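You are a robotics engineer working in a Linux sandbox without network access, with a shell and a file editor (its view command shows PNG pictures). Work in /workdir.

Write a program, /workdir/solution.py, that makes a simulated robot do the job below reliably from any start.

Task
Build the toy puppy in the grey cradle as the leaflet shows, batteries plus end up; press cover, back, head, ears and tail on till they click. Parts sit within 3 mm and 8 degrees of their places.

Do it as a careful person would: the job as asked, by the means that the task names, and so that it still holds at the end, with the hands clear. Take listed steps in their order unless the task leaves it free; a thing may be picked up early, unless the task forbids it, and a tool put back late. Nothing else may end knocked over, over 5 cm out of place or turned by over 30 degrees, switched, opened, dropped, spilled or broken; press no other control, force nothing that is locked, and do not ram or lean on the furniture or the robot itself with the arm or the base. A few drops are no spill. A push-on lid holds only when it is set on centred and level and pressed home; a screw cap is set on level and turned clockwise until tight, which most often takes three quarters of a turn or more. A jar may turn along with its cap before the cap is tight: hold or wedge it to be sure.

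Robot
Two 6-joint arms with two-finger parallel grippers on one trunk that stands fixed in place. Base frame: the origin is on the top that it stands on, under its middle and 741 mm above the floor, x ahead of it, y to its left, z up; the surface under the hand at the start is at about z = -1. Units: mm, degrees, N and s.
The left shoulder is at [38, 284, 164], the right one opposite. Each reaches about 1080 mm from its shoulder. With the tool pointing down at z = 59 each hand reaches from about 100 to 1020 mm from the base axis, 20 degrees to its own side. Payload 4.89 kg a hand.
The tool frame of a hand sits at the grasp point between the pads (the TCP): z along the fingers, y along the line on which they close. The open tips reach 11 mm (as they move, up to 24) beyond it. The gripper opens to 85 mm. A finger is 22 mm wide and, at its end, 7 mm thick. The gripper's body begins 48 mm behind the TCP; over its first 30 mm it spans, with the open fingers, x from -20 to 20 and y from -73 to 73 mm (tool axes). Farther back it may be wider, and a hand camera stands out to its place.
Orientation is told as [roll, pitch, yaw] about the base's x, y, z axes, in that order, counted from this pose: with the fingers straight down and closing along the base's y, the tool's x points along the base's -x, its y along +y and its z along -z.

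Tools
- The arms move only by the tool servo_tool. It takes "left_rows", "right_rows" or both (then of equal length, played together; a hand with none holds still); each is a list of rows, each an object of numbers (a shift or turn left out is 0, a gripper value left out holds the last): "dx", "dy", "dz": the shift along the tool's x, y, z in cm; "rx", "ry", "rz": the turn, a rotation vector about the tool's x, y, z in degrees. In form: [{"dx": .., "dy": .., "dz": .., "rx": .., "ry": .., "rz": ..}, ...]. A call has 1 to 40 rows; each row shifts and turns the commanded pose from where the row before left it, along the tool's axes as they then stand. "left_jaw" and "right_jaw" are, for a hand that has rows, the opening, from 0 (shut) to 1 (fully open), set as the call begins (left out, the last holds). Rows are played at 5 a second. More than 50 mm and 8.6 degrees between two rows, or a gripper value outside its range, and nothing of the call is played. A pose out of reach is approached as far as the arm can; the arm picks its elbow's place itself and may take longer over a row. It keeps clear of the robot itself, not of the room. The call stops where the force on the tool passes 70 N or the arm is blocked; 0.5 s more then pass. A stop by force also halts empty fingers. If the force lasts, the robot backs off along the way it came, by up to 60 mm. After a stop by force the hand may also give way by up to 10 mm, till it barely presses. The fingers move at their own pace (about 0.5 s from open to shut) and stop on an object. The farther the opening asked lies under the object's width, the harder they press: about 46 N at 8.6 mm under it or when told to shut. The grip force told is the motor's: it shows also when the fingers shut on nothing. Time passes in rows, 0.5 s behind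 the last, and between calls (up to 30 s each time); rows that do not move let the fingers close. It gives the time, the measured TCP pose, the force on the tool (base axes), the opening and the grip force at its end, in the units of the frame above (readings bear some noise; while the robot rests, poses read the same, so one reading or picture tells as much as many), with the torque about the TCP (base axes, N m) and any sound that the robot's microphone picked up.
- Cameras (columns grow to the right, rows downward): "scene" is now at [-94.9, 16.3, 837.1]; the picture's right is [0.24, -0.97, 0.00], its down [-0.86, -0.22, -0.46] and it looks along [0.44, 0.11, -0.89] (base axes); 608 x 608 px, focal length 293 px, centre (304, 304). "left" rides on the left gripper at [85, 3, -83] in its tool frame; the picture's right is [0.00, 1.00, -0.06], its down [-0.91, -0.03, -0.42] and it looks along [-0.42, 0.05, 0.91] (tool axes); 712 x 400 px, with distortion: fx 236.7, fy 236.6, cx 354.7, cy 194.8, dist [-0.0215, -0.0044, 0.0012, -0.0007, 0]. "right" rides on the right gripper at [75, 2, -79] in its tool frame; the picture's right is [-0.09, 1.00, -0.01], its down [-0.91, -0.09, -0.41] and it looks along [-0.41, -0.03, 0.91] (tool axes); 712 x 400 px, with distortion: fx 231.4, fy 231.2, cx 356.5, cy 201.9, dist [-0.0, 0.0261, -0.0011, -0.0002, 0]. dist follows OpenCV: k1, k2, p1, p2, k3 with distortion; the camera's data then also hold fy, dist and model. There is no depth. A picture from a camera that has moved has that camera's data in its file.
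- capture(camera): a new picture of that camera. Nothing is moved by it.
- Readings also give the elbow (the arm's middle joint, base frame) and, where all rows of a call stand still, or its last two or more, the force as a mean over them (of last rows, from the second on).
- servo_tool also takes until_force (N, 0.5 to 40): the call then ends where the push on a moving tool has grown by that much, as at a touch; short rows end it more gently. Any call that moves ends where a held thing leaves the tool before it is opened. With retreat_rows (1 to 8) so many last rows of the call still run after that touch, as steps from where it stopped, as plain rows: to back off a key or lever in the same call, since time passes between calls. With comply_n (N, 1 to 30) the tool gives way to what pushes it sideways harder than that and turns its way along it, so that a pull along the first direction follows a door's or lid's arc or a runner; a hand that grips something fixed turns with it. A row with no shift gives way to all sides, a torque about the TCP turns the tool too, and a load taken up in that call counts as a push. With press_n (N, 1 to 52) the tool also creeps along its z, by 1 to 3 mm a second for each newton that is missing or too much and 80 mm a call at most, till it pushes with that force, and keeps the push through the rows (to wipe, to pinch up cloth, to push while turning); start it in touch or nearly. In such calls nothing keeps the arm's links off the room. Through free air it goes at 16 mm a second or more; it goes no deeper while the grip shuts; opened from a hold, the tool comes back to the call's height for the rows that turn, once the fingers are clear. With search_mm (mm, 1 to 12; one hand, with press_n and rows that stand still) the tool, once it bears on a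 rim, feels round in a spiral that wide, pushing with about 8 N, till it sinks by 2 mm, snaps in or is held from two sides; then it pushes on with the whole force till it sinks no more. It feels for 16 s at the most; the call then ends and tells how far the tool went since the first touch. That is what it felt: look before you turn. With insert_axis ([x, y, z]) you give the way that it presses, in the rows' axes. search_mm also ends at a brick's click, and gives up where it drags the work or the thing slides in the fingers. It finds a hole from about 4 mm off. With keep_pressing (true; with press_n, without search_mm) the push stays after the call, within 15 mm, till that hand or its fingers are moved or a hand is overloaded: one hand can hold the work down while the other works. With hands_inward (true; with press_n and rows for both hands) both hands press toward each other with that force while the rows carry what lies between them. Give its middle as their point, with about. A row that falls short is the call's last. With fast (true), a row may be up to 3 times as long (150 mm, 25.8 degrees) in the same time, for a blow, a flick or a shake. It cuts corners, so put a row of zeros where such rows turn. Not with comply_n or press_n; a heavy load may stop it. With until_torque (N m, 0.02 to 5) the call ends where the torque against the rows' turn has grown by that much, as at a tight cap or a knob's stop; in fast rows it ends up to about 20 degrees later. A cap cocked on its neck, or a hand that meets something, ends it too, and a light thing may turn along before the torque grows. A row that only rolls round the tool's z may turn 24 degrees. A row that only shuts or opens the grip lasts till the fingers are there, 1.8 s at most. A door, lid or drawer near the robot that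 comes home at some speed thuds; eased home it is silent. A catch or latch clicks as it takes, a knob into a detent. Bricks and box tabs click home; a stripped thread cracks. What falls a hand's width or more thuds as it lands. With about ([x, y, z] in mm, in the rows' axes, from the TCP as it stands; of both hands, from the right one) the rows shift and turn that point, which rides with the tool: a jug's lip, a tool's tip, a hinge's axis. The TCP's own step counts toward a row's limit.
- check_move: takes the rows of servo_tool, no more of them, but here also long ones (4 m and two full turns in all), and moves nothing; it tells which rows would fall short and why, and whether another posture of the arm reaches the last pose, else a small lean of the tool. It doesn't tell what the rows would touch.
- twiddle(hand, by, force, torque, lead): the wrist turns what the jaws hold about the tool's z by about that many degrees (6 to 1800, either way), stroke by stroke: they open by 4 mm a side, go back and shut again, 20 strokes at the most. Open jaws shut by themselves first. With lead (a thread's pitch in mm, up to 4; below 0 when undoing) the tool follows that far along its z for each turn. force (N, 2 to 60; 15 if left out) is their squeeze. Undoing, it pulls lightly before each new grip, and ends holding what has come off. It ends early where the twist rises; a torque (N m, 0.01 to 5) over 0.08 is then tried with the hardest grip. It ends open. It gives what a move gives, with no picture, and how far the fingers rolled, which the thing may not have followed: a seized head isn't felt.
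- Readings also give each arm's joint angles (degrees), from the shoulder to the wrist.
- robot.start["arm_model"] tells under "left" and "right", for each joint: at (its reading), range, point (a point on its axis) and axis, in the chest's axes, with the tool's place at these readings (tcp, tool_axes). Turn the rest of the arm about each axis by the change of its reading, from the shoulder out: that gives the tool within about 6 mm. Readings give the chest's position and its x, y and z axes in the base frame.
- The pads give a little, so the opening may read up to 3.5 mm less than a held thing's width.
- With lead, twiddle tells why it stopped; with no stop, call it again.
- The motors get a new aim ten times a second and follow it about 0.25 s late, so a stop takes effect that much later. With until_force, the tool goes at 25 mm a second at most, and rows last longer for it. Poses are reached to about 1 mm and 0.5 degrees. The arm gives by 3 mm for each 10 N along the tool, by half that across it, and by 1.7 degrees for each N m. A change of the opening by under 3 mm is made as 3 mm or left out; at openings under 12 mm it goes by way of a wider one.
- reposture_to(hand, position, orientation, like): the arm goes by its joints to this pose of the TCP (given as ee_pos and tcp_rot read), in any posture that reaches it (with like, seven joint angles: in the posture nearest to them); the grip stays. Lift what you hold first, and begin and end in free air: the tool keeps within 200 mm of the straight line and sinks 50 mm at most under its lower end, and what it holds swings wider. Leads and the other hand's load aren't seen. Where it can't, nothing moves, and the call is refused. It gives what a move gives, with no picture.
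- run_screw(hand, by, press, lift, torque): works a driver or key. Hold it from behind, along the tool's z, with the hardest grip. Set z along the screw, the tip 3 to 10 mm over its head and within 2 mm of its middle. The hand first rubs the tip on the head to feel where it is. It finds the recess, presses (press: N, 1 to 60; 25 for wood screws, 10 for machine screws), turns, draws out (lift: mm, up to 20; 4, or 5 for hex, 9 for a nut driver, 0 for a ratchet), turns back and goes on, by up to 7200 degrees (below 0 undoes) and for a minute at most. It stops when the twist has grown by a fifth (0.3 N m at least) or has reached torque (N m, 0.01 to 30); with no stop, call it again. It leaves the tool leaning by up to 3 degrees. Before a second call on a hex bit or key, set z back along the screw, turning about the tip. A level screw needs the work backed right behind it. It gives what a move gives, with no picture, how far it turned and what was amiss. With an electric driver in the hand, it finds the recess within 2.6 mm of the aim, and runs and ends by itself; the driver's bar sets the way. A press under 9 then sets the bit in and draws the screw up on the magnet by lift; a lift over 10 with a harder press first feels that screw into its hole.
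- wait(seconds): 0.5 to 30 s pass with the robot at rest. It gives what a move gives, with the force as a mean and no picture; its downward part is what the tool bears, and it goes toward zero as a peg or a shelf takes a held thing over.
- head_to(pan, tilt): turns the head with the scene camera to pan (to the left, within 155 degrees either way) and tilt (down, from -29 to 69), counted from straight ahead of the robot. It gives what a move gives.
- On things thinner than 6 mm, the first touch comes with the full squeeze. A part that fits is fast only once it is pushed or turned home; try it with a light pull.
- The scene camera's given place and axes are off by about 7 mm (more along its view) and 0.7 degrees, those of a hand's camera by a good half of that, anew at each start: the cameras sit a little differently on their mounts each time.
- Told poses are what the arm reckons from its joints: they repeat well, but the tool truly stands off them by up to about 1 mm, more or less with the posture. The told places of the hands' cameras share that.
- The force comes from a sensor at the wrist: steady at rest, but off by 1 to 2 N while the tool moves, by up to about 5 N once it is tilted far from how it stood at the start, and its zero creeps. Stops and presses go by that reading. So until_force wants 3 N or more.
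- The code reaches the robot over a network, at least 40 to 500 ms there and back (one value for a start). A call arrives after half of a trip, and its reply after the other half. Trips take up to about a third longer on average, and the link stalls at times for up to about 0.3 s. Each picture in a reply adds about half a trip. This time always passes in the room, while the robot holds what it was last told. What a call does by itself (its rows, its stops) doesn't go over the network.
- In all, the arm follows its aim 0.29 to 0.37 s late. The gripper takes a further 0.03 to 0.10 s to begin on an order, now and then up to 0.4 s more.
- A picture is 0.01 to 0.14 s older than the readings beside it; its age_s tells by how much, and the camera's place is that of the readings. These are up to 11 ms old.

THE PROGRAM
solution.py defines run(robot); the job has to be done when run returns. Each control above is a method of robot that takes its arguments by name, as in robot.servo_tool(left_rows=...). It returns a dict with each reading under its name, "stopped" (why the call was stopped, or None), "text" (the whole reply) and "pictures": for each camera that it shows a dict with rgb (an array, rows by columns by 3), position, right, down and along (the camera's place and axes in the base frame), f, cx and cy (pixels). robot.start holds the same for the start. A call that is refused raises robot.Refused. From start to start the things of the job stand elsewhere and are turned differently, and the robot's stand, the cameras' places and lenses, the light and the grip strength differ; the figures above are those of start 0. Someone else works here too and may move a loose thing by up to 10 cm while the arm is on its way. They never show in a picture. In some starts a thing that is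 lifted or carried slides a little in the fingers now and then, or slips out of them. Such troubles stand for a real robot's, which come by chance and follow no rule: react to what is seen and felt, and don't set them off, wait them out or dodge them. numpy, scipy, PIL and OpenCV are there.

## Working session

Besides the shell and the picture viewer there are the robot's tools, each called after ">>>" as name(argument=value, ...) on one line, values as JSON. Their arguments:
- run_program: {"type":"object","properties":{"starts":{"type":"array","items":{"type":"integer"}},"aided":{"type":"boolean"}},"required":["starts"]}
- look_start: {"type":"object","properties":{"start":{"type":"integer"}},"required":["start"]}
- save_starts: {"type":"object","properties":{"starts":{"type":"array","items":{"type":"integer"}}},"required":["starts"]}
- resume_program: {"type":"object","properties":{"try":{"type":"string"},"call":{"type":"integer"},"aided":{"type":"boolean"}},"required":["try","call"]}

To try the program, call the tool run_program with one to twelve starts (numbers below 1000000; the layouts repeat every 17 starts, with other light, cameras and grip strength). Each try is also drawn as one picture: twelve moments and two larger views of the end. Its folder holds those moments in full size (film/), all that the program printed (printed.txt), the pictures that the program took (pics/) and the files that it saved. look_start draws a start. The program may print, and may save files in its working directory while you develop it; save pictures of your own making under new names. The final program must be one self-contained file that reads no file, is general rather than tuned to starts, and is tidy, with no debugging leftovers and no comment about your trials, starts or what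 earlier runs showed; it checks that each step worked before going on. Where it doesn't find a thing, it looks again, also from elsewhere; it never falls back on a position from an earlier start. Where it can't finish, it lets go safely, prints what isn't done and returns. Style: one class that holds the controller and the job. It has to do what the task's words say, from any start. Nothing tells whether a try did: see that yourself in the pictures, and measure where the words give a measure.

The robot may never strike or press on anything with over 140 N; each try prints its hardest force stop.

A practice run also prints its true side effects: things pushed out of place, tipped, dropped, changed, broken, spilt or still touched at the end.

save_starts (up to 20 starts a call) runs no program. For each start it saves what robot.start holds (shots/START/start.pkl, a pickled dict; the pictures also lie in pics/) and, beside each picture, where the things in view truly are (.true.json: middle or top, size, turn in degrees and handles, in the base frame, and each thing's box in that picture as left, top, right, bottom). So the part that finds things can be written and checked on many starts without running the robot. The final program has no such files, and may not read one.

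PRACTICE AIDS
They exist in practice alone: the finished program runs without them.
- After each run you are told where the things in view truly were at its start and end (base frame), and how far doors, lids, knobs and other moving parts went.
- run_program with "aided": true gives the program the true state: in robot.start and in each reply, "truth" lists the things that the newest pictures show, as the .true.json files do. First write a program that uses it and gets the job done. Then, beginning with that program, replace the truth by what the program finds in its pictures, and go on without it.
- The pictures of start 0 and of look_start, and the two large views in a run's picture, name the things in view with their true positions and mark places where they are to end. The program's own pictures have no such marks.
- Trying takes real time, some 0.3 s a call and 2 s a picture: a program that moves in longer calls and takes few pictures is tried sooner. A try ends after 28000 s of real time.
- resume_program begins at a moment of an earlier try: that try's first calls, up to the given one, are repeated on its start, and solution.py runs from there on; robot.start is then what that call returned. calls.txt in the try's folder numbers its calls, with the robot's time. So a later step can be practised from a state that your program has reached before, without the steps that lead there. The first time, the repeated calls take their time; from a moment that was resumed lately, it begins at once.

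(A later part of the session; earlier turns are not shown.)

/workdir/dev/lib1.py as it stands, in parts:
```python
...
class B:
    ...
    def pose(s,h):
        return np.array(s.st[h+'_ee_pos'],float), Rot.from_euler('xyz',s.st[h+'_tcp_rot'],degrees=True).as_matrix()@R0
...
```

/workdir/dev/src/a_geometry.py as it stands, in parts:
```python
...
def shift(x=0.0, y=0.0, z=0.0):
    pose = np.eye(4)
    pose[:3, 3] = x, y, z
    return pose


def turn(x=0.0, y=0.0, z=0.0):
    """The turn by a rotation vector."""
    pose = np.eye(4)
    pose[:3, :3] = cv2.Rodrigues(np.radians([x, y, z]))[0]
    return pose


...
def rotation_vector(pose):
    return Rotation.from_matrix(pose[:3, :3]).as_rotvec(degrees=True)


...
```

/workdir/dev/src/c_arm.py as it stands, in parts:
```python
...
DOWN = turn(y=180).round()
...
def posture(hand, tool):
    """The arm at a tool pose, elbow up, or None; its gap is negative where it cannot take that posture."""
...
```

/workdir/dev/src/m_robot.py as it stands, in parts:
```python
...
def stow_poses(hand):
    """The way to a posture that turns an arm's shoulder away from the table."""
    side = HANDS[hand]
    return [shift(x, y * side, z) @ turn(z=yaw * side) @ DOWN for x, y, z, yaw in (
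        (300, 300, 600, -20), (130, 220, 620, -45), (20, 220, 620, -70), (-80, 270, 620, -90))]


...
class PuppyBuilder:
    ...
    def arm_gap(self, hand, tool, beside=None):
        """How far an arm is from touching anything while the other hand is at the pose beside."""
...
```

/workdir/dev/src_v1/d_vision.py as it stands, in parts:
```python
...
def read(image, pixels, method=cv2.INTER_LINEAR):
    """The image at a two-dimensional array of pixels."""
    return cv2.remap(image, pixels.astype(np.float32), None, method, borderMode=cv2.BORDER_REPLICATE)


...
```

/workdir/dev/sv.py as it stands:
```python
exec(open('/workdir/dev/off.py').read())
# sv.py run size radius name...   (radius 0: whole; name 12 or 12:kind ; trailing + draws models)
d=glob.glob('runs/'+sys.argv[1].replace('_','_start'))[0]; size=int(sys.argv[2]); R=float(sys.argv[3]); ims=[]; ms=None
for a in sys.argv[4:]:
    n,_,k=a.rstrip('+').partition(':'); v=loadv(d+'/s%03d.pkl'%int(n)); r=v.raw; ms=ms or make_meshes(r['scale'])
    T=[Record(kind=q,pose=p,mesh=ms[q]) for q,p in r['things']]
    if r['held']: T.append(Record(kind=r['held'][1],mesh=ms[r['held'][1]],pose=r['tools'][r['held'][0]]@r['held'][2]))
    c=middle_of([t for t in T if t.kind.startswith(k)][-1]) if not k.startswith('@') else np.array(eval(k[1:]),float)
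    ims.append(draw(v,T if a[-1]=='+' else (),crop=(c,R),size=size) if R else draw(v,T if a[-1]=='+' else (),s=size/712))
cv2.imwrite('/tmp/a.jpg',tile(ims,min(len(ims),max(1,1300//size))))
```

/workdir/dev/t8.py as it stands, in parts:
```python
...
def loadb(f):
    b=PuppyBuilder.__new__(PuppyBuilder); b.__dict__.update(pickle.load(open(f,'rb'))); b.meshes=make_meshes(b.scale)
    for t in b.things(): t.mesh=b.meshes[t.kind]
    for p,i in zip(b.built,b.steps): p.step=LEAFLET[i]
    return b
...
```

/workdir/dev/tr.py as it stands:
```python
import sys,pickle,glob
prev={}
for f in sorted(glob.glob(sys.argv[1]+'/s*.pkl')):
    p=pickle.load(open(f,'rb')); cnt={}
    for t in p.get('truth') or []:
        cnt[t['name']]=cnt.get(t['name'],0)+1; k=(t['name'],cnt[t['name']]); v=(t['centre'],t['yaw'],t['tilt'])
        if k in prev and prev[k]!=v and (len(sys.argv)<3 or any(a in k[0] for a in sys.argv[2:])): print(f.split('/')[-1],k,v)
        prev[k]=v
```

>>> run_program(starts=[16,12,13,0,1,3,4,5,6,7], aided=true)

```text
start 16: the program ran to its end; ended at 1076 s after 442 calls; force stops 0; side effects: none; picture: runs/020_start16/film.png
truly, at the start (base frame, mm): belly shell middle [226.0, 416.0, 24.0], turned -79.0 degrees; tested gearbox middle [313.0, 373.0, 44.0], turned 12.0 degrees; green battery middle [322.0, -103.0, 29.0], turned 66.0 degrees; green battery middle [352.0, -120.0, 29.0], turned -57.0 degrees; left leg middle [174.0, -86.0, 43.0], turned 45.0 degrees; left leg middle [259.0, -83.0, 43.0], turned 84.0 degrees; right leg middle [162.0, -185.0, 43.0], turned 175.0 degrees; right leg middle [225.0, -177.0, 43.0], turned -129.0 degrees; red collar middle [345.0, -271.0, 7.0], turned 76.0 degrees; battery cover middle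 [355.0, -192.0, 13.0], turned -136.0 degrees; back shell middle [371.0, 480.0, 47.0], turned 106.0 degrees; puppy head middle [287.0, 507.0, 30.0], turned 115.0 degrees; puppy tail middle [271.0, -232.0, 27.0], turned 58.0 degrees; body tray middle [304.0, 443.0, 4.0], turned -71.0 degrees
truly, at the end (base frame, mm): belly shell middle [292.0, 123.0, 71.0], turned -87.0 degrees; left leg middle [251.0, 180.0, 48.0], turned -86.0 degrees; left leg middle [258.0, 69.0, 48.0], turned -86.0 degrees; right leg middle [326.0, 184.0, 48.0], turned -87.0 degrees; right leg middle [332.0, 73.0, 48.0], turned -89.0 degrees; red collar middle [289.0, 181.0, 153.0], turned -72.0 degrees; back shell middle [292.0, 123.0, 126.0], turned -87.0 degrees; puppy head middle [289.0, 194.0, 186.0], turned -88.0 degrees; brown ear middle [303.0, 179.0, 222.0], turned -88.0 degrees; brown ear middle [275.0, 178.0, 222.0], turned -86.0 degrees; puppy tail middle [296.0, 56.0, 173.0], turned -86.0 degrees; body tray middle [304.0, 443.0, 4.0], turned -71.0 degrees
The puppy is built.

start 12: the program ran to its end; ended at 1159 s after 463 calls; force stops 0; side effects: none; picture: runs/020_start12/film.png
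truly, at the start (base frame, mm): belly shell middle [265.0, 405.0, 20.0], turned -133.0 degrees; tested gearbox middle [313.0, 321.0, 37.0], turned -26.0 degrees; green battery middle [385.0, -170.0, 24.0], turned 89.0 degrees; green battery middle [384.0, -221.0, 24.0], turned -38.0 degrees; left leg middle [284.0, -175.0, 36.0], turned -26.0 degrees; left leg middle [174.0, -242.0, 37.0], turned 124.0 degrees; right leg middle [205.0, -167.0, 36.0], turned -78.0 degrees; right leg middle [252.0, -247.0, 36.0], turned 6.0 degrees; red collar middle [338.0, -357.0, 5.0], turned 138.0 degrees; battery cover middle [370.0, -292.0, 10.0], turned -32.0 degrees; back shell middle [403.0, 325.0, 40.0], turned 63.0 degrees; puppy head middle [370.0, 420.0, 25.0], turned -118.0 degrees; brown ear middle [209.0, -320.0, 15.0], turned 41.0 degrees; puppy tail middle [278.0, -317.0, 23.0], turned 32.0 degrees; body tray middle [331.0, 361.0, 3.0], turned -124.0 degrees
truly, at the end (base frame, mm): belly shell middle [306.0, 65.0, 60.0], turned -94.0 degrees; left leg middle [271.0, 22.0, 40.0], turned -94.0 degrees; left leg middle [277.0, 118.0, 40.0], turned -92.0 degrees; right leg middle [335.0, 17.0, 40.0], turned -95.0 degrees; right leg middle [342.0, 114.0, 40.0], turned -95.0 degrees; back shell middle [306.0, 65.0, 108.0], turned -94.0 degrees; puppy head middle [311.0, 126.0, 161.0], turned -94.0 degrees; brown ear middle [322.0, 112.0, 192.0], turned -95.0 degrees; brown ear middle [298.0, 114.0, 193.0], turned -95.0 degrees; puppy tail middle [302.0, 6.0, 149.0], turned -94.0 degrees; body tray middle [331.0, 361.0, 3.0], turned -124.0 degrees
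The puppy is built.

start 13: the program ran to its end; ended at 1108 s after 453 calls; force stops 0; side effects: none; picture: runs/020_start13/film.png
truly, at the start (base frame, mm): belly shell middle [224.0, 330.0, 21.0], turned 89.0 degrees; tested gearbox middle [298.0, 278.0, 40.0], turned -10.0 degrees; green battery middle [369.0, -148.0, 25.0], turned 179.0 degrees; green battery middle [368.0, -192.0, 25.0], turned -143.0 degrees; left leg middle [282.0, -171.0, 39.0], turned 87.0 degrees; left leg middle [194.0, -281.0, 39.0], turned 46.0 degrees; right leg middle [185.0, -192.0, 39.0], turned 98.0 degrees; right leg middle [286.0, -263.0, 39.0], turned 37.0 degrees; red collar middle [384.0, -366.0, 5.0], turned 156.0 degrees; battery cover middle [371.0, -252.0, 10.0], turned -168.0 degrees; back shell middle [409.0, 315.0, 43.0], turned 87.0 degrees; puppy head middle [326.0, 380.0, 26.0], turned -15.0 degrees; puppy tail middle [316.0, -353.0, 24.0], turned 134.0 degrees; body tray middle [310.0, 325.0, 2.0], turned -93.0 degrees
truly, at the end (base frame, mm): belly shell middle [335.0, 17.0, 66.0], turned -91.0 degrees; left leg middle [300.0, 74.0, 43.0], turned -91.0 degrees; left leg middle [298.0, -32.0, 43.0], turned -90.0 degrees; right leg middle [369.0, -33.0, 43.0], turned -90.0 degrees; right leg middle [371.0, 73.0, 43.0], turned -91.0 degrees; back shell middle [335.0, 17.0, 119.0], turned -91.0 degrees; puppy head middle [336.0, 85.0, 176.0], turned -90.0 degrees; brown ear middle [323.0, 70.0, 211.0], turned -91.0 degrees; brown ear middle [349.0, 70.0, 211.0], turned 93.0 degrees; puppy tail middle [334.0, -48.0, 164.0], turned -91.0 degrees; body tray middle [310.0, 325.0, 2.0], turned -93.0 degrees
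The puppy is built.

start 0: the program ran to its end; ended at 1064 s after 445 calls; force stops 0; side effects: none; picture: runs/020_start0/film.png
truly, at the start (base frame, mm): belly shell middle [232.0, 371.0, 23.0], turned -77.0 degrees; tested gearbox middle [334.0, 317.0, 41.0], turned 20.0 degrees; green battery middle [435.0, -95.0, 27.0], turned 139.0 degrees; green battery middle [464.0, -125.0, 27.0], turned -83.0 degrees; left leg middle [285.0, -132.0, 40.0], turned 111.0 degrees; left leg middle [295.0, -203.0, 40.0], turned 118.0 degrees; right leg middle [348.0, -90.0, 40.0], turned 12.0 degrees; right leg middle [363.0, -178.0, 40.0], turned -113.0 degrees; red collar middle [442.0, -252.0, 8.0], turned 98.0 degrees; battery cover middle [432.0, -200.0, 13.0], turned 13.0 degrees; back shell middle [394.0, 412.0, 44.0], turned 112.0 degrees; puppy head middle [289.0, 448.0, 28.0], turned -28.0 degrees; brown ear middle [286.0, -241.0, 18.0], turned -28.0 degrees; brown ear middle [331.0, -273.0, 18.0], turned -121.0 degrees; puppy tail middle [377.0, -268.0, 26.0], turned 137.0 degrees; puppy leaflet middle [636.0, 19.0, 127.0], turned -92.0 degrees
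truly, at the end (base frame, mm): belly shell middle [303.0, 79.0, 66.0], turned -92.0 degrees; left leg middle [269.0, 34.0, 44.0], turned -94.0 degrees; left leg middle [271.0, 133.0, 44.0], turned -90.0 degrees; right leg middle [336.0, 31.0, 44.0], turned -92.0 degrees; right leg middle [339.0, 131.0, 44.0], turned -92.0 degrees; red collar middle [304.0, 132.0, 139.0], turned 113.0 degrees; back shell middle [303.0, 79.0, 115.0], turned -92.0 degrees; puppy head middle [305.0, 143.0, 169.0], turned -91.0 degrees; brown ear middle [318.0, 129.0, 202.0], turned -91.0 degrees; brown ear middle [292.0, 129.0, 202.0], turned 87.0 degrees; puppy tail middle [301.0, 18.0, 157.0], turned -92.0 degrees; body tray middle [319.0, 375.0, 6.0], turned -70.0 degrees
The puppy is built.

start 1: the program ran to its end; ended at 1013 s after 443 calls; force stops 0; side effects: none; picture: runs/020_start1/film.png
truly, at the start (base frame, mm): belly shell middle [315.0, 422.0, 18.0], turned 58.0 degrees; tested gearbox middle [356.0, 340.0, 38.0], turned 169.0 degrees; green battery middle [360.0, -125.0, 23.0], turned 165.0 degrees; green battery middle [348.0, -183.0, 23.0], turned -156.0 degrees; left leg middle [308.0, -260.0, 37.0], turned -135.0 degrees; left leg middle [246.0, -320.0, 37.0], turned 14.0 degrees; right leg middle [266.0, -213.0, 37.0], turned -23.0 degrees; right leg middle [204.0, -250.0, 37.0], turned 124.0 degrees; red collar middle [469.0, -262.0, 1.0], turned 176.0 degrees; battery cover middle [387.0, -205.0, 6.0], turned -102.0 degrees; back shell middle [452.0, 329.0, 41.0], turned 54.0 degrees; puppy head middle [437.0, 431.0, 24.0], turned -153.0 degrees; brown ear middle [301.0, -392.0, 12.0], turned 79.0 degrees; brown ear middle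 [372.0, -341.0, 12.0], turned 34.0 degrees; puppy tail middle [380.0, -292.0, 21.0], turned -118.0 degrees; body tray middle [383.0, 376.0, -2.0], turned -124.0 degrees
truly, at the end (base frame, mm): belly shell middle [332.0, 65.0, 66.0], turned -97.0 degrees; left leg middle [288.0, 18.0, 42.0], turned -97.0 degrees; left leg middle [302.0, 130.0, 42.0], turned -97.0 degrees; right leg middle [363.0, 9.0, 42.0], turned -96.0 degrees; right leg middle [376.0, 121.0, 42.0], turned -96.0 degrees; red collar middle [339.0, 124.0, 149.0], turned 140.0 degrees; back shell middle [332.0, 65.0, 122.0], turned -97.0 degrees; puppy head middle [341.0, 137.0, 182.0], turned -97.0 degrees; brown ear middle [353.0, 120.0, 219.0], turned -97.0 degrees; brown ear middle [325.0, 123.0, 219.0], turned 82.0 degrees; puppy tail middle [324.0, -3.0, 169.0], turned -98.0 degrees; body tray middle [383.0, 376.0, -2.0], turned -124.0 degrees
The puppy is built.

start 3: the program ran to its end; ended at 1211 s after 454 calls; force stops 0; side effects: none; picture: runs/020_start3/film.png
truly, at the start (base frame, mm): belly shell middle [278.0, 450.0, 23.0], turned 82.0 degrees; tested gearbox middle [337.0, 361.0, 42.0], turned -19.0 degrees; green battery middle [387.0, -126.0, 28.0], turned -164.0 degrees; green battery middle [374.0, -167.0, 28.0], turned 42.0 degrees; left leg middle [302.0, -225.0, 41.0], turned -179.0 degrees; left leg middle [243.0, -231.0, 41.0], turned 42.0 degrees; right leg middle [298.0, -152.0, 41.0], turned 151.0 degrees; right leg middle [206.0, -171.0, 41.0], turned 49.0 degrees; red collar middle [407.0, -295.0, 8.0], turned 78.0 degrees; battery cover middle [394.0, -235.0, 13.0], turned 131.0 degrees; back shell middle [427.0, 384.0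, 44.0], turned -103.0 degrees; puppy head middle [357.0, 466.0, 29.0], turned -66.0 degrees; brown ear middle [203.0, -305.0, 18.0], turned 72.0 degrees; brown ear middle [249.0, -282.0, 18.0], turned 135.0 degrees; puppy tail middle [319.0, -310.0, 26.0], turned 73.0 degrees; puppy leaflet middle [625.0, 32.0, 136.0], turned -100.0 degrees
truly, at the end (base frame, mm): belly shell middle [334.0, 109.0, 67.0], turned -92.0 degrees; left leg middle [301.0, 166.0, 45.0], turned -92.0 degrees; left leg middle [298.0, 64.0, 45.0], turned -92.0 degrees; right leg middle [366.0, 61.0, 45.0], turned -92.0 degrees; right leg middle [370.0, 164.0, 45.0], turned -92.0 degrees; red collar middle [335.0, 163.0, 143.0], turned -75.0 degrees; back shell middle [334.0, 109.0, 118.0], turned -92.0 degrees; puppy head middle [336.0, 175.0, 173.0], turned -92.0 degrees; brown ear middle [349.0, 160.0, 207.0], turned 87.0 degrees; brown ear middle [323.0, 161.0, 207.0], turned -90.0 degrees; puppy tail middle [331.0, 47.0, 161.0], turned -92.0 degrees; body tray middle [344.0, 413.0, 5.0], turned -109.0 degrees
collar: it is no longer where it was; trying again
The puppy is built.

start 4: the program ran to its end; ended at 1118 s after 463 calls; force stops 0; side effects: none; picture: runs/020_start4/film.png
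truly, at the start (base frame, mm): belly shell middle [274.0, -425.0, 20.0], turned 89.0 degrees; tested gearbox middle [346.0, -484.0, 39.0], turned 3.0 degrees; green battery middle [295.0, 347.0, 25.0], turned 55.0 degrees; green battery middle [319.0, 300.0, 25.0], turned -136.0 degrees; left leg middle [189.0, 196.0, 38.0], turned 113.0 degrees; right leg middle [216.0, 293.0, 38.0], turned 92.0 degrees; right leg middle [246.0, 240.0, 38.0], turned 146.0 degrees; red collar middle [380.0, 163.0, 5.0], turned -148.0 degrees; battery cover middle [349.0, 220.0, 10.0], turned 69.0 degrees; back shell middle [429.0, -412.0, 42.0], turned -95.0 degrees; puppy head middle [357.0, -350.0, 26.0], turned -105.0 degrees; brown ear middle [203.0, 107.0, 15.0], turned -22.0 degrees; brown ear middle [268.0, 140.0, 15.0], turned -125.0 degrees; puppy tail middle [309.0, 190.0, 23.0], turned -117.0 degrees; puppy leaflet middle [625.0, 39.0, 119.0], turned -91.0 degrees; limb tray middle [263.0, 222.0, 3.0], turned -72.0 degrees
truly, at the end (base frame, mm): belly shell middle [310.0, -84.0, 64.0], turned -84.0 degrees; left leg middle [280.0, -135.0, 42.0], turned -85.0 degrees; left leg middle [271.0, -33.0, 42.0], turned -84.0 degrees; right leg middle [349.0, -128.0, 42.0], turned -84.0 degrees; right leg middle [339.0, -27.0, 42.0], turned -85.0 degrees; red collar middle [305.0, -30.0, 139.0], turned 139.0 degrees; back shell middle [310.0, -84.0, 114.0], turned -84.0 degrees; puppy head middle [304.0, -19.0, 169.0], turned -85.0 degrees; brown ear middle [318.0, -32.0, 203.0], turned -82.0 degrees; brown ear middle [293.0, -35.0, 203.0], turned -89.0 degrees; puppy tail middle [316.0, -146.0, 157.0], turned -84.0 degrees; body tray middle [348.0, -426.0, 3.0], turned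 -89.0 degrees
The puppy is built.

start 5: the program ran to its end; ended at 1062 s after 444 calls; force stops 0; side effects: none; picture: runs/020_start5/film.png
truly, at the start (base frame, mm): belly shell middle [229.0, 354.0, 20.0], turned 81.0 degrees; tested gearbox middle [303.0, 288.0, 39.0], turned 165.0 degrees; green battery middle [433.0, -120.0, 24.0], turned 35.0 degrees; green battery middle [437.0, -163.0, 24.0], turned 139.0 degrees; left leg middle [371.0, -181.0, 38.0], turned -134.0 degrees; left leg middle [282.0, -219.0, 38.0], turned 147.0 degrees; right leg middle [368.0, -121.0, 38.0], turned 9.0 degrees; right leg middle [297.0, -122.0, 38.0], turned -121.0 degrees; red collar middle [443.0, -301.0, 4.0], turned -118.0 degrees; battery cover middle [451.0, -215.0, 9.0], turned -11.0 degrees; back shell middle [384.0, 325.0, 42.0], turned -93.0 degrees; puppy head middle [315.0, 399.0, 25.0], turned 87.0 degrees; brown ear middle [288.0, -279.0, 14.0], turned -21.0 degrees; brown ear middle [353.0, -267.0, 14.0], turned -56.0 degrees; puppy tail middle [394.0, -263.0, 23.0], turned -83.0 degrees; puppy leaflet middle [620.0, 35.0, 118.0], turned -87.0 degrees
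truly, at the end (base frame, mm): belly shell middle [273.0, 57.0, 66.0], turned -84.0 degrees; left leg middle [242.0, 3.0, 43.0], turned -84.0 degrees; left leg middle [231.0, 111.0, 43.0], turned -84.0 degrees; right leg middle [314.0, 12.0, 43.0], turned -83.0 degrees; right leg middle [302.0, 119.0, 43.0], turned -83.0 degrees; red collar middle [267.0, 114.0, 145.0], turned -22.0 degrees; back shell middle [273.0, 57.0, 119.0], turned -84.0 degrees; puppy head middle [266.0, 125.0, 177.0], turned -84.0 degrees; brown ear middle [254.0, 109.0, 213.0], turned -83.0 degrees; brown ear middle [281.0, 112.0, 212.0], turned 96.0 degrees; puppy tail middle [280.0, -8.0, 164.0], turned -85.0 degrees; body tray middle [307.0, 343.0, 1.0], turned -92.0 degrees
The puppy is built.

start 6: the program ran to its end; ended at 637 s after 149 calls; force stops 0; side effects: none; picture: runs/020_start6/film.png
truly, at the start (base frame, mm): belly shell middle [233.0, -436.0, 23.0], turned 108.0 degrees; tested gearbox middle [320.0, -467.0, 42.0], turned 10.0 degrees; green battery middle [304.0, 257.0, 28.0], turned -75.0 degrees; green battery middle [329.0, 212.0, 28.0], turned 153.0 degrees; left leg middle [149.0, 210.0, 41.0], turned 98.0 degrees; left leg middle [242.0, 171.0, 41.0], turned -25.0 degrees; right leg middle [219.0, 249.0, 41.0], turned -155.0 degrees; right leg middle [186.0, 113.0, 41.0], turned -59.0 degrees; red collar middle [391.0, 113.0, 7.0], turned -160.0 degrees; battery cover middle [367.0, 175.0, 12.0], turned 47.0 degrees; back shell middle [388.0, -412.0, 45.0], turned 95.0 degrees; puppy head middle [286.0, -335.0, 29.0], turned 161.0 degrees; brown ear middle [194.0, 38.0, 17.0], turned -137.0 degrees; brown ear middle [232.0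, 64.0, 17.0], turned 154.0 degrees; puppy tail middle [300.0, 93.0, 26.0], turned 55.0 degrees; puppy leaflet middle [634.0, -121.0, 123.0], turned -90.0 degrees
truly, at the end (base frame, mm): belly shell middle [233.0, -436.0, 23.0], turned 108.0 degrees; tested gearbox middle [451.0, -60.0, 38.0], turned -90.0 degrees; green battery middle [304.0, 257.0, 28.0], turned -75.0 degrees; green battery middle [329.0, 212.0, 28.0], turned 153.0 degrees; left leg middle [149.0, 210.0, 41.0], turned 98.0 degrees; left leg middle [242.0, 171.0, 41.0], turned -25.0 degrees; right leg middle [219.0, 249.0, 41.0], turned -155.0 degrees; right leg middle [186.0, 113.0, 41.0], turned -59.0 degrees; red collar middle [391.0, 113.0, 7.0], turned -160.0 degrees; battery cover middle [367.0, 175.0, 12.0], turned 47.0 degrees; back shell middle [388.0, -412.0, 45.0], turned 95.0 degrees; puppy head middle [450.0, -210.0, 25.0], turned 180.0 degrees; brown ear middle [194.0, 38.0, 17.0], turned -137.0 degrees; brown ear middle [232.0, 64.0, 17.0], turned 154.0 degrees; puppy tail middle [300.0, 93.0, 26.0], turned 55.0 degrees; body tray middle [303.0, -422.0, 5.0], turned -83.0 degrees
belly: the fingers met something on their way down; trying again
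belly: there is no way to grip it; trying again
belly: there is no way to grip it; trying again
belly: there is no way to grip it; trying again
belly: there is no way to grip it; trying again
belly: there is no way to grip it; trying again
belly: there is no way to grip it; trying again
Stopped: the belly could not be fitted
Not done: belly not fitted, gearbox not fitted, battery not fitted, battery not fitted, cover not fitted, left leg not fitted, left leg not fitted, right leg not fitted, right leg not fitted, back not fitted, tail not fitted, collar not fitted, head not fitted, ear not fitted, ear not fitted

start 7: the program ran to its end; ended at 1104 s after 450 calls; force stops 0; side effects: none; picture: runs/020_start7/film.png
truly, at the start (base frame, mm): belly shell middle [115.0, -205.0, 20.0], turned 97.0 degrees; tested gearbox middle [218.0, -258.0, 40.0], turned 11.0 degrees; green battery middle [423.0, 536.0, 25.0], turned -116.0 degrees; green battery middle [433.0, 454.0, 25.0], turned 12.0 degrees; left leg middle [262.0, 515.0, 39.0], turned -28.0 degrees; left leg middle [235.0, 463.0, 39.0], turned 74.0 degrees; right leg middle [335.0, 520.0, 39.0], turned -51.0 degrees; right leg middle [342.0, 434.0, 39.0], turned 9.0 degrees; red collar middle [424.0, 335.0, 3.0], turned -149.0 degrees; battery cover middle [415.0, 410.0, 9.0], turned -136.0 degrees; back shell middle [322.0, -191.0, 43.0], turned 88.0 degrees; puppy head middle [210.0, -121.0, 26.0], turned -82.0 degrees; brown ear middle [255.0, 361.0, 14.0], turned -172.0 degrees; brown ear middle [300.0, 375.0, 14.0], turned -176.0 degrees; puppy tail middle [345.0, 366.0, 23.0], turned 164.0 degrees; toy bed middle [259.0, 1038.0, 15.0], turned -92.0 degrees
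truly, at the end (base frame, mm): belly shell middle [292.0, 126.0, 67.0], turned -93.0 degrees; left leg middle [253.0, 76.0, 44.0], turned -92.0 degrees; left leg middle [257.0, 187.0, 44.0], turned -91.0 degrees; right leg middle [331.0, 184.0, 44.0], turned -93.0 degrees; right leg middle [326.0, 73.0, 44.0], turned -92.0 degrees; red collar middle [294.0, 184.0, 149.0], turned -1.0 degrees; back shell middle [292.0, 126.0, 122.0], turned -93.0 degrees; puppy head middle [295.0, 197.0, 182.0], turned -92.0 degrees; brown ear middle [308.0, 181.0, 218.0], turned 90.0 degrees; brown ear middle [281.0, 182.0, 218.0], turned -92.0 degrees; puppy tail middle [289.0, 59.0, 168.0], turned -94.0 degrees; limb tray middle [343.0, 433.0, 0.0], turned -93.0 degrees
The puppy is built.
```

```bash
cd /workdir && python3 dev/sm.py runs/020_start* | grep -v "no way to grip" | cut -c1-175 | awk '!/SURVEY/ || c++<8'; awk '/^PLAN/{p=1} p{print} /TROUBLE/{exit}' runs/020_start6/log.txt | tr -s ' ' | cut -c1-170 | grep -v " look "; grep PLAN runs/020_start6/log.txt | tr -s ' '
```

```text
== runs/020_start0
#172 left leg TRACK left leg first 1.92 best 1.97 [-1.2 0.1 -0.5] [-3.3 -0.2 -0.5]
#274 back TRACK back first 2.09 best 2.09 [0.3 0.7 3.2] [-0.4 0.4 0.3]
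#331 collar TRACK collar first 2.11 best 2.23 [-1.2 0. 1.9] [0. -1. -0.]
#331 collar LINE [2.17, 1.85, 2.17, 1.67, 2.1] [0.7 -0.1 -1.5] [0.2 -0.8 -0.1]
#356 head LINE [2.31] [0.7 0.7 -0.3] [0.1 0.3 0.8]
#385 ear INSERT touch:6.5 touch:1.1 8(7):0.9 10(9):0.8 17(16):0.6 24(23):-0.4* 1(4):-0.2 [-0.1 0.5]
worst [1.7 1.6 1.7] co16 ba29 ta23 he26 ea23 ea23
== runs/020_start1
#92 battery INSERT touch:37.1 touch:0.8 8(8):0.7 1(2):0.7 [0.2 0.3]
#118 battery INSERT touch:37.1 touch:37.1 touch:0.7 8(7):0.6 1(2):0.7 [0.5 -0.4]
#145 cover TRACK cover first 1.31 best 1.33 [0.1 0.3 0.3] [0.1 3.5 -0.1]
#332 collar TRACK collar first 2.40 best 2.40 [-1.1 0.3 1.9] [0.1 0.8 0.]
#413 ear LINE [2.5, 2.56, 2.21, 2.45, 0.97] [-1.5 0.3 1.4] [-0.1 0.1 -0.1]
worst [1.3 1.7 1.9] co16 ba35 ta22 he27 ea16 ea23
== runs/020_start12
#145 cover TRACK cover first 0.66 best 0.80 [0. 0. 0.] [-0. 0. -0.]
#358 head INSERT touch:8.7 touch:8.7 touch:8.7 touch:8.7 touch:9.2 touch:8.5 8(7):8.1 14(12):6.0 10(10):6.0 17(16):5.7 24(22):4.7 31(27):0.1* 1(4):0.3 [1.5 -0.3]
worst [1.2 1.4 1.8] co29 ba15 ta23 he27 ea30 ea30
== runs/020_start13
#42 belly #64 t190 r 8 [334.5 -12.3 90.] lean [-0.2 0.] yaw 89.0 err [0.7 -0.2 -9.2] F [-0.32 0.04 4.34] w 59.6 {'press_n': 8} NOT
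#42 belly INSERT touch:9.3 8(4):0.1 1(1):0.0 [0. -0.2]
#335 collar LINE [1.87, 1.97, 1.77, 1.82, 1.47] [-1.3 0. 1.4] [0.1 -0.7 -0.]
#335 collar INSPECT collar True [0. -2.2 -0.6] [1.5 0.3 0.] [2.91, 1.25, 1.11]
worst [2.3 3.  2. ] co16 ba35 ta22 he20 ea29 ea30
== runs/020_start16
#145 cover TRACK cover first 0.72 best 0.89 [0. 0. 0.] [-0. 0. -0.]
#331 collar TRACK collar first 2.93 best 2.95 [-1.7 -0.2 1.9] [-0. 0.4 -0.]
#356 head LINE [2.07] [0.4 0.1 -0.2] [-0.2 0.6 -0.3]
#356 head INSERT touch:9.8 8(7):9.1 14(13):7.9 10(10):7.9 17(15):6.7 24(22):5.9 31(29):4.8 38(34):0.4* 1(4):0.6 [0.1 -0.3]
#413 ear TRACK ear first 0.79 best 0.79 [0. 0. 0.] [0. 0. -0.]
worst [1.6 1.4 1.6] co30 ba22 ta23 he34 ea23 ea16
== runs/020_start3
#117 battery INSERT touch:33.6 touch:34.0 touch:0.1 8(7):0.1 1(1):0.1 [0.4 -0.5]
#247 right leg INSERT touch:6.4 8(5):0.5 1(2):0.5 [0.2 -0.2]
#331 collar TROUBLE #334 RuntimeError('it is no longer where it was')
#331 collar SURVEY [406. -295. 9.] ['collar']
#331 collar SURVEYED [] [('ear', 2.1)]
worst [1.5 1.6 1.8] co16 ba36 ta23 he27 ea23 ea22
== runs/020_start4
#42 belly TRACK belly first 1.83 best 1.92 [-0.9 -0.2 3.6] [0.4 2.7 0.5]
#42 belly LINE [1.88, 1.87, 1.9, 1.28, 1.07] [1.1 0.4 1.2] [-0.5 1.8 -0.3]
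#42 belly #60 t174 r 8 [313.6 -119.3 95.9] lean [42.3 4.3] yaw 95.8 err [0.1 -0. -7.3] F [-0.98 0.52 1.28] w 56.7 {'press_n': 8} NOT
#42 belly INSERT touch:9.2 8(1):1.9 1(1):3.4 [-0.1 0.4]
#116 battery INSERT touch:33.9 touch:33.8 touch:0.6 8(7):0.6 1(2):0.6 [0.3 -0.9]
#226 right leg LINE [1.98, 1.62, 2.07, 1.21, 2.03] [0.2 0.4 -1.9] [-2.9 0.4 0.3]
#252 right leg TRACK right leg first 2.19 best 2.19 [-0.4 0.5 -1.3] [-3.3 0.5 -1.1]
#391 ear TRACK ear first 1.10 best 1.62 [2.3 -0.2 3.] [-0.1 2. -0.2]
#391 ear LINE [1.58, 1.68, 1.16, 1.36, 1.31] [-2.2 -0. 1.3] [-0.3 -2.1 0.1]
#391 ear INSERT touch:6.4 touch:6.9 touch:5.4 touch:6.7 touch:6.8 touch:6.8 touch:6.9 touch:5.3 touch:6.8 touch:6.8 touch:5.4 touch:6.9 touch:6.7 touch:6.9 touch:5.0 8(7):4.9 
worst [1.2 1.8 1.6] co23 ba22 ta22 he28 ea18 ea30
== runs/020_start5
#42 belly #64 t189 r 8 [276.6 28.4 88.3] lean [0.1 -0.2] yaw 96.7 err [0.2 0.4 -9.6] F [-0.26 -1.63 4.19] w 59.9 {'press_n': 8} NOT
#42 belly INSERT touch:9.3 8(4):-0.3 1(1):-0.3 [0.2 0.4]
#224 right leg INSERT touch:4.9 8(6):0.2 1(2):0.2 [-0.1 -0.]
worst [1.2 2.1 2. ] co29 ba22 ta23 he27 ea22 ea23
== runs/020_start6
#42 belly #48 t150 l 16 [230.5 -429.1 39.] lean [-11.4 -3.6] yaw -72.4 err [0.6 -0.8 6.9] F [-0.6 -0.2 -0.3] w 71.3 {'until_force': 5} NOT {'left hand out of reach, approached
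#42 belly TROUBLE #48 RuntimeError('the fingers met something on their way down')
#42 belly SURVEY [233. -436. 24.] ['belly']
#42 belly SURVEYED [] [('bac', 2.14), ('gea', 1.85), ('hea', 1.91)]
#59 head SURVEY [451. -210. 25.] ['head']
#59 head SURVEYED [] []
#83 gearbox SURVEY [450. -60. 39.] ['gearbox']
#83 gearbox SURVEYED [] [('hea', 2.15)]
worst [0 0 9] 
== runs/020_start7
#116 battery INSERT touch:36.2 touch:36.2 touch:36.3 touch:0.2 8(7):0.1 1(1):0.2 [0.1 -0.3]
#334 collar LINE [2.05, 2.07, 1.72, 1.93, 1.42] [-1.5 -0.2 1.4] [-0.3 1.2 0.]
worst [1.3 1.6 1.6] co29 ba22 ta29 he20 ea22 ea30
PLAN #42 t98 cpu36 belly [ 233.3 -436.1 2.7] [ 0. 0. -72.3] left cost 13.0 [-7.4 0. 36.3] lean [ 0. -12.] yaw 0.0 stow w 59.0 open 71.0
 #43 t130 r 20 [ 400. -560. 360.] lean [0. 0.] yaw 0.0 err [-0.2 0.1 -0.3] F [ 0.24 -0.41 -0.21] w 76.0 
 #44 t137 r 30 [ -80. -270. 620.] lean [0. 0.] yaw 90.0 err [-0.3 1. -1.9] F [ 0.9 -0.2 -0.1] w 76.0 
 #45 t145 l 33 [ 231. -429.1 119. ] lean [-11.4 -3.6] yaw -72.3 err [ 2.4 -0.5 1.8] F [ 0.19 -0.66 -0.36] w 76.3 
 fit belly s018 x [-0.5 -0. 0. 0. 0. -0.1] e 0.46 c 0.87 m 1.96 
 cand belly [([233.0, -436.0, 24.0], 1.0, 1.58), ([223.0, -406.0, 24.0], 1.0, 0.82)]
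 #47 t146 l 1 [ 230.5 -429.1 116.8] lean [-11.4 -3.6] yaw -72.4 err [-0.2 -0.6 0.2] F [ 0.6 -0.4 -0.7] w 71.3 
 #48 t150 l 16 [ 230.5 -429.1 39. ] lean [-11.4 -3.6] yaw -72.4 err [ 0.6 -0.8 6.9] F [-0.6 -0.2 -0.3] w 71.3 {'until_force': 5} NOT {'left hand out of reach, approached 
TROUBLE #48 RuntimeError('the fingers met something on their way down')
PLAN #42 t98 cpu36 belly [ 233.3 -436.1 2.7] [ 0. 0. -72.3] left cost 13.0 [-7.4 0. 36.3] lean [ 0. -12.] yaw 0.0 stow w 59.0 open 71.0
PLAN #59 t189 cpu105 head [ 275.2 -331.5 2.5] [ 0. 0. -18.7] right cost 0.3 [ 3.1 0. 38.1] lean [ 0. 12.] yaw 0.0 w 54.9 open 72.9
PLAN #83 t268 cpu163 gearbox [ 317.1 -467.8 2.5] [ 0. 0. -79.5] right cost -2.1 [ 0. 2.2 67.4] lean [0. 0.] yaw 180.0 w 40.6 open 52.6
```

```bash
cd /workdir && grep "#48 t" runs/020_start6/log.txt | cut -c140-600; sed -n 48p runs/020_start6/calls.txt | cut -c1-100; grep "cand belly" runs/020_start6/log.txt | cut -c1-160; cat > /tmp/v.py <<'E'
__name__='x'
exec(open('/workdir/dev/t8.py').read())
for n in 42,59:
    b=loadb('runs/020_start6/state_%d.pk'%n); p=[p for p in b.loose if p.kind=='belly'][0]; print(p.pose[:3,3],rotation_vector(p.pose),p.fit.match)
T=shift(230.5,-429.1,46)@turn(-11.4,-3.6)@turn(z=-72.4)@DOWN
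a=posture('left',T); print(a.gap,b.arm_gap('left',T,stow_poses('right')[-1]))
E
python3 /tmp/v.py; grep "INSERT" runs/020_start4/log.txt | tail -2 | cut -c150-300;  grep -A3 "INSERT" runs/020_start4/log.txt | head -0; grep "INSPECT" runs/020_start4/log.txt | sed -n '1p;13,15p'
```

```text
 {'left hand out of reach, approached as far as the arm can': "row 16 (row 16: the arm would meet the robot's body; short by 5.0 mm and 0.0 degrees)"}
48 150.2 s servo_tool
   cand belly [([233.0, -436.0, 24.0], 1.0, 2.09), ([233.0, -436.0, 24.0], 1.0, 1.55), ([269.0, -387.0, 23.0], 1.0, 0.41)]
   cand belly [([233.0, -436.0, 24.0], 1.0, 1.58), ([223.0, -406.0, 24.0], 1.0, 0.82)]
   cand belly [([233.0, -436.0, 13.0], -1.0, 2.4), ([233.0, -436.0, 13.0], -1.0, 2.4), ([233.0, -436.0, 13.0], -1.0, 2.36)]
[ 233.28 -436.12    2.69] [  0.     0.   -72.32] 2.087800215524827
[ 233.24 -436.25   33.67] [ 144.97 -105.94   -0.93] 2.3981526611593034
51.64912883857045 5.626991678245702
uch:5.0 8(7):4.9 14(13):4.8 22(18):-0.2* 1(3):-0.0 [-0.1 -0.4]

INSPECT belly True [0.  0.3 0.2] [-0.1 -0.1  0.2] [2.14, 1.51, 0.94] 
INSPECT head True [ 0.3 -1.2 -0.1] [ 0.2 -0.2 -0.2] [2.08, 2.06, 1.99] snap
INSPECT ear True [ 0.2  0.2 -0. ] [-0.6 -0.9 -1.4] [1.75, 1.81, 1.77] snap
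INSPECT ear True [ 0.1  0.1 -0.6] [0.2 0.1 1.1] [2.16, 2.14, 1.83] snap
```

```bash
cd /workdir && for s in 12 16; do grep -B1 -A0 "TRACK cover\|track cover\|TRACK ear" runs/020_start$s/log.txt | tr -s ' ' | grep -v '^--' | paste - - | cut -c1-70; done; grep -B1 "TRACK ear" runs/020_start4/log.txt | head -1; grep -h " cover s.*slack" runs/020_*/log.txt | tr -s ' ' | sed 's/x \[.*\] e/e/; s/slack.*//' | tr '\n' ';'; grep -B5 "TROUBLE" runs/020_start3/log.txt | tr -s ' ' | cut -c1-130 | tail -4; python3 dev/tr.py runs/020_start3 collar | head -4
```

```text
 look s052 right #155	TRACK cover first 0.66 best 0.80 [0. 0. 0.] [-0.
 look s053 right #157	 track cover first 1.30 best 1.31 [0. 0. 0.] [-0
 look s052 right #155	TRACK cover first 0.72 best 0.89 [0. 0. 0.] [-0.
 look s053 right #157	 track cover first 1.67 best 1.67 [0. 0. 0.] [-0
 look s131 right #423	TRACK ear first 0.79 best 0.79 [0. 0. 0.] [ 0. 0
   look s125 left #403
 cover s055,s054 e 0.52 c 0.74 m 1.35 ; cover s055,s054 e 0.54 c 0.77 m 1.44 ; cover s055,s054 e 0.54 c 0.60 m 1.28 ; cover s055,s054 e 0.53 c 0.80 m 1.43 ; cover s055,s054 e 0.61 c 0.81 m 1.67 ; cover s055,s054 e 0.61 c 0.65 m 1.48 ; cover s055,s054 e 0.48 c 0.63 m 1.14 ; cover s055,s054 e 0.63 c 0.74 m 1.64 ; cover s055,s054 e 0.47 c 0.66 m 1.16 ; look s106 right #334
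 fit collar s106 x [ 2.5 -0.7 0. 0. 0. 0. ] e 0.07 c 0.04 m 0.08 
 cand collar [([360.0, -262.0, 9.0], 1.0, 2.63)]
TROUBLE #334 RuntimeError('it is no longer where it was')
s106.pkl ('red collar', 1) ([360.0, -262.0, 8.0], 77.0, 0)
s113.pkl ('red collar', 1) ([360.0, -262.0, 29.0], 77.0, 0)
s114.pkl ('red collar', 1) ([335.0, 164.0, 185.0], -75.0, 0)
s115.pkl ('red collar', 1) ([337.0, 164.0, 176.0], -75.0, 1)
```

```bash
cd /workdir && python3 dev/sv.py 020_12 215 40 52 52+; cp /tmp/a.jpg /tmp/b1.jpg;  python3 dev/sv.py 020_16 215 40 52 52+ 131 131+; cp /tmp/a.jpg /tmp/b2.jpg; python3 -c "
import cv2,numpy as np
cv2.imwrite('/tmp/a.jpg',np.hstack([cv2.imread('/tmp/b1.jpg'),cv2.imread('/tmp/b2.jpg')]))"
```

```text
(no output)
```

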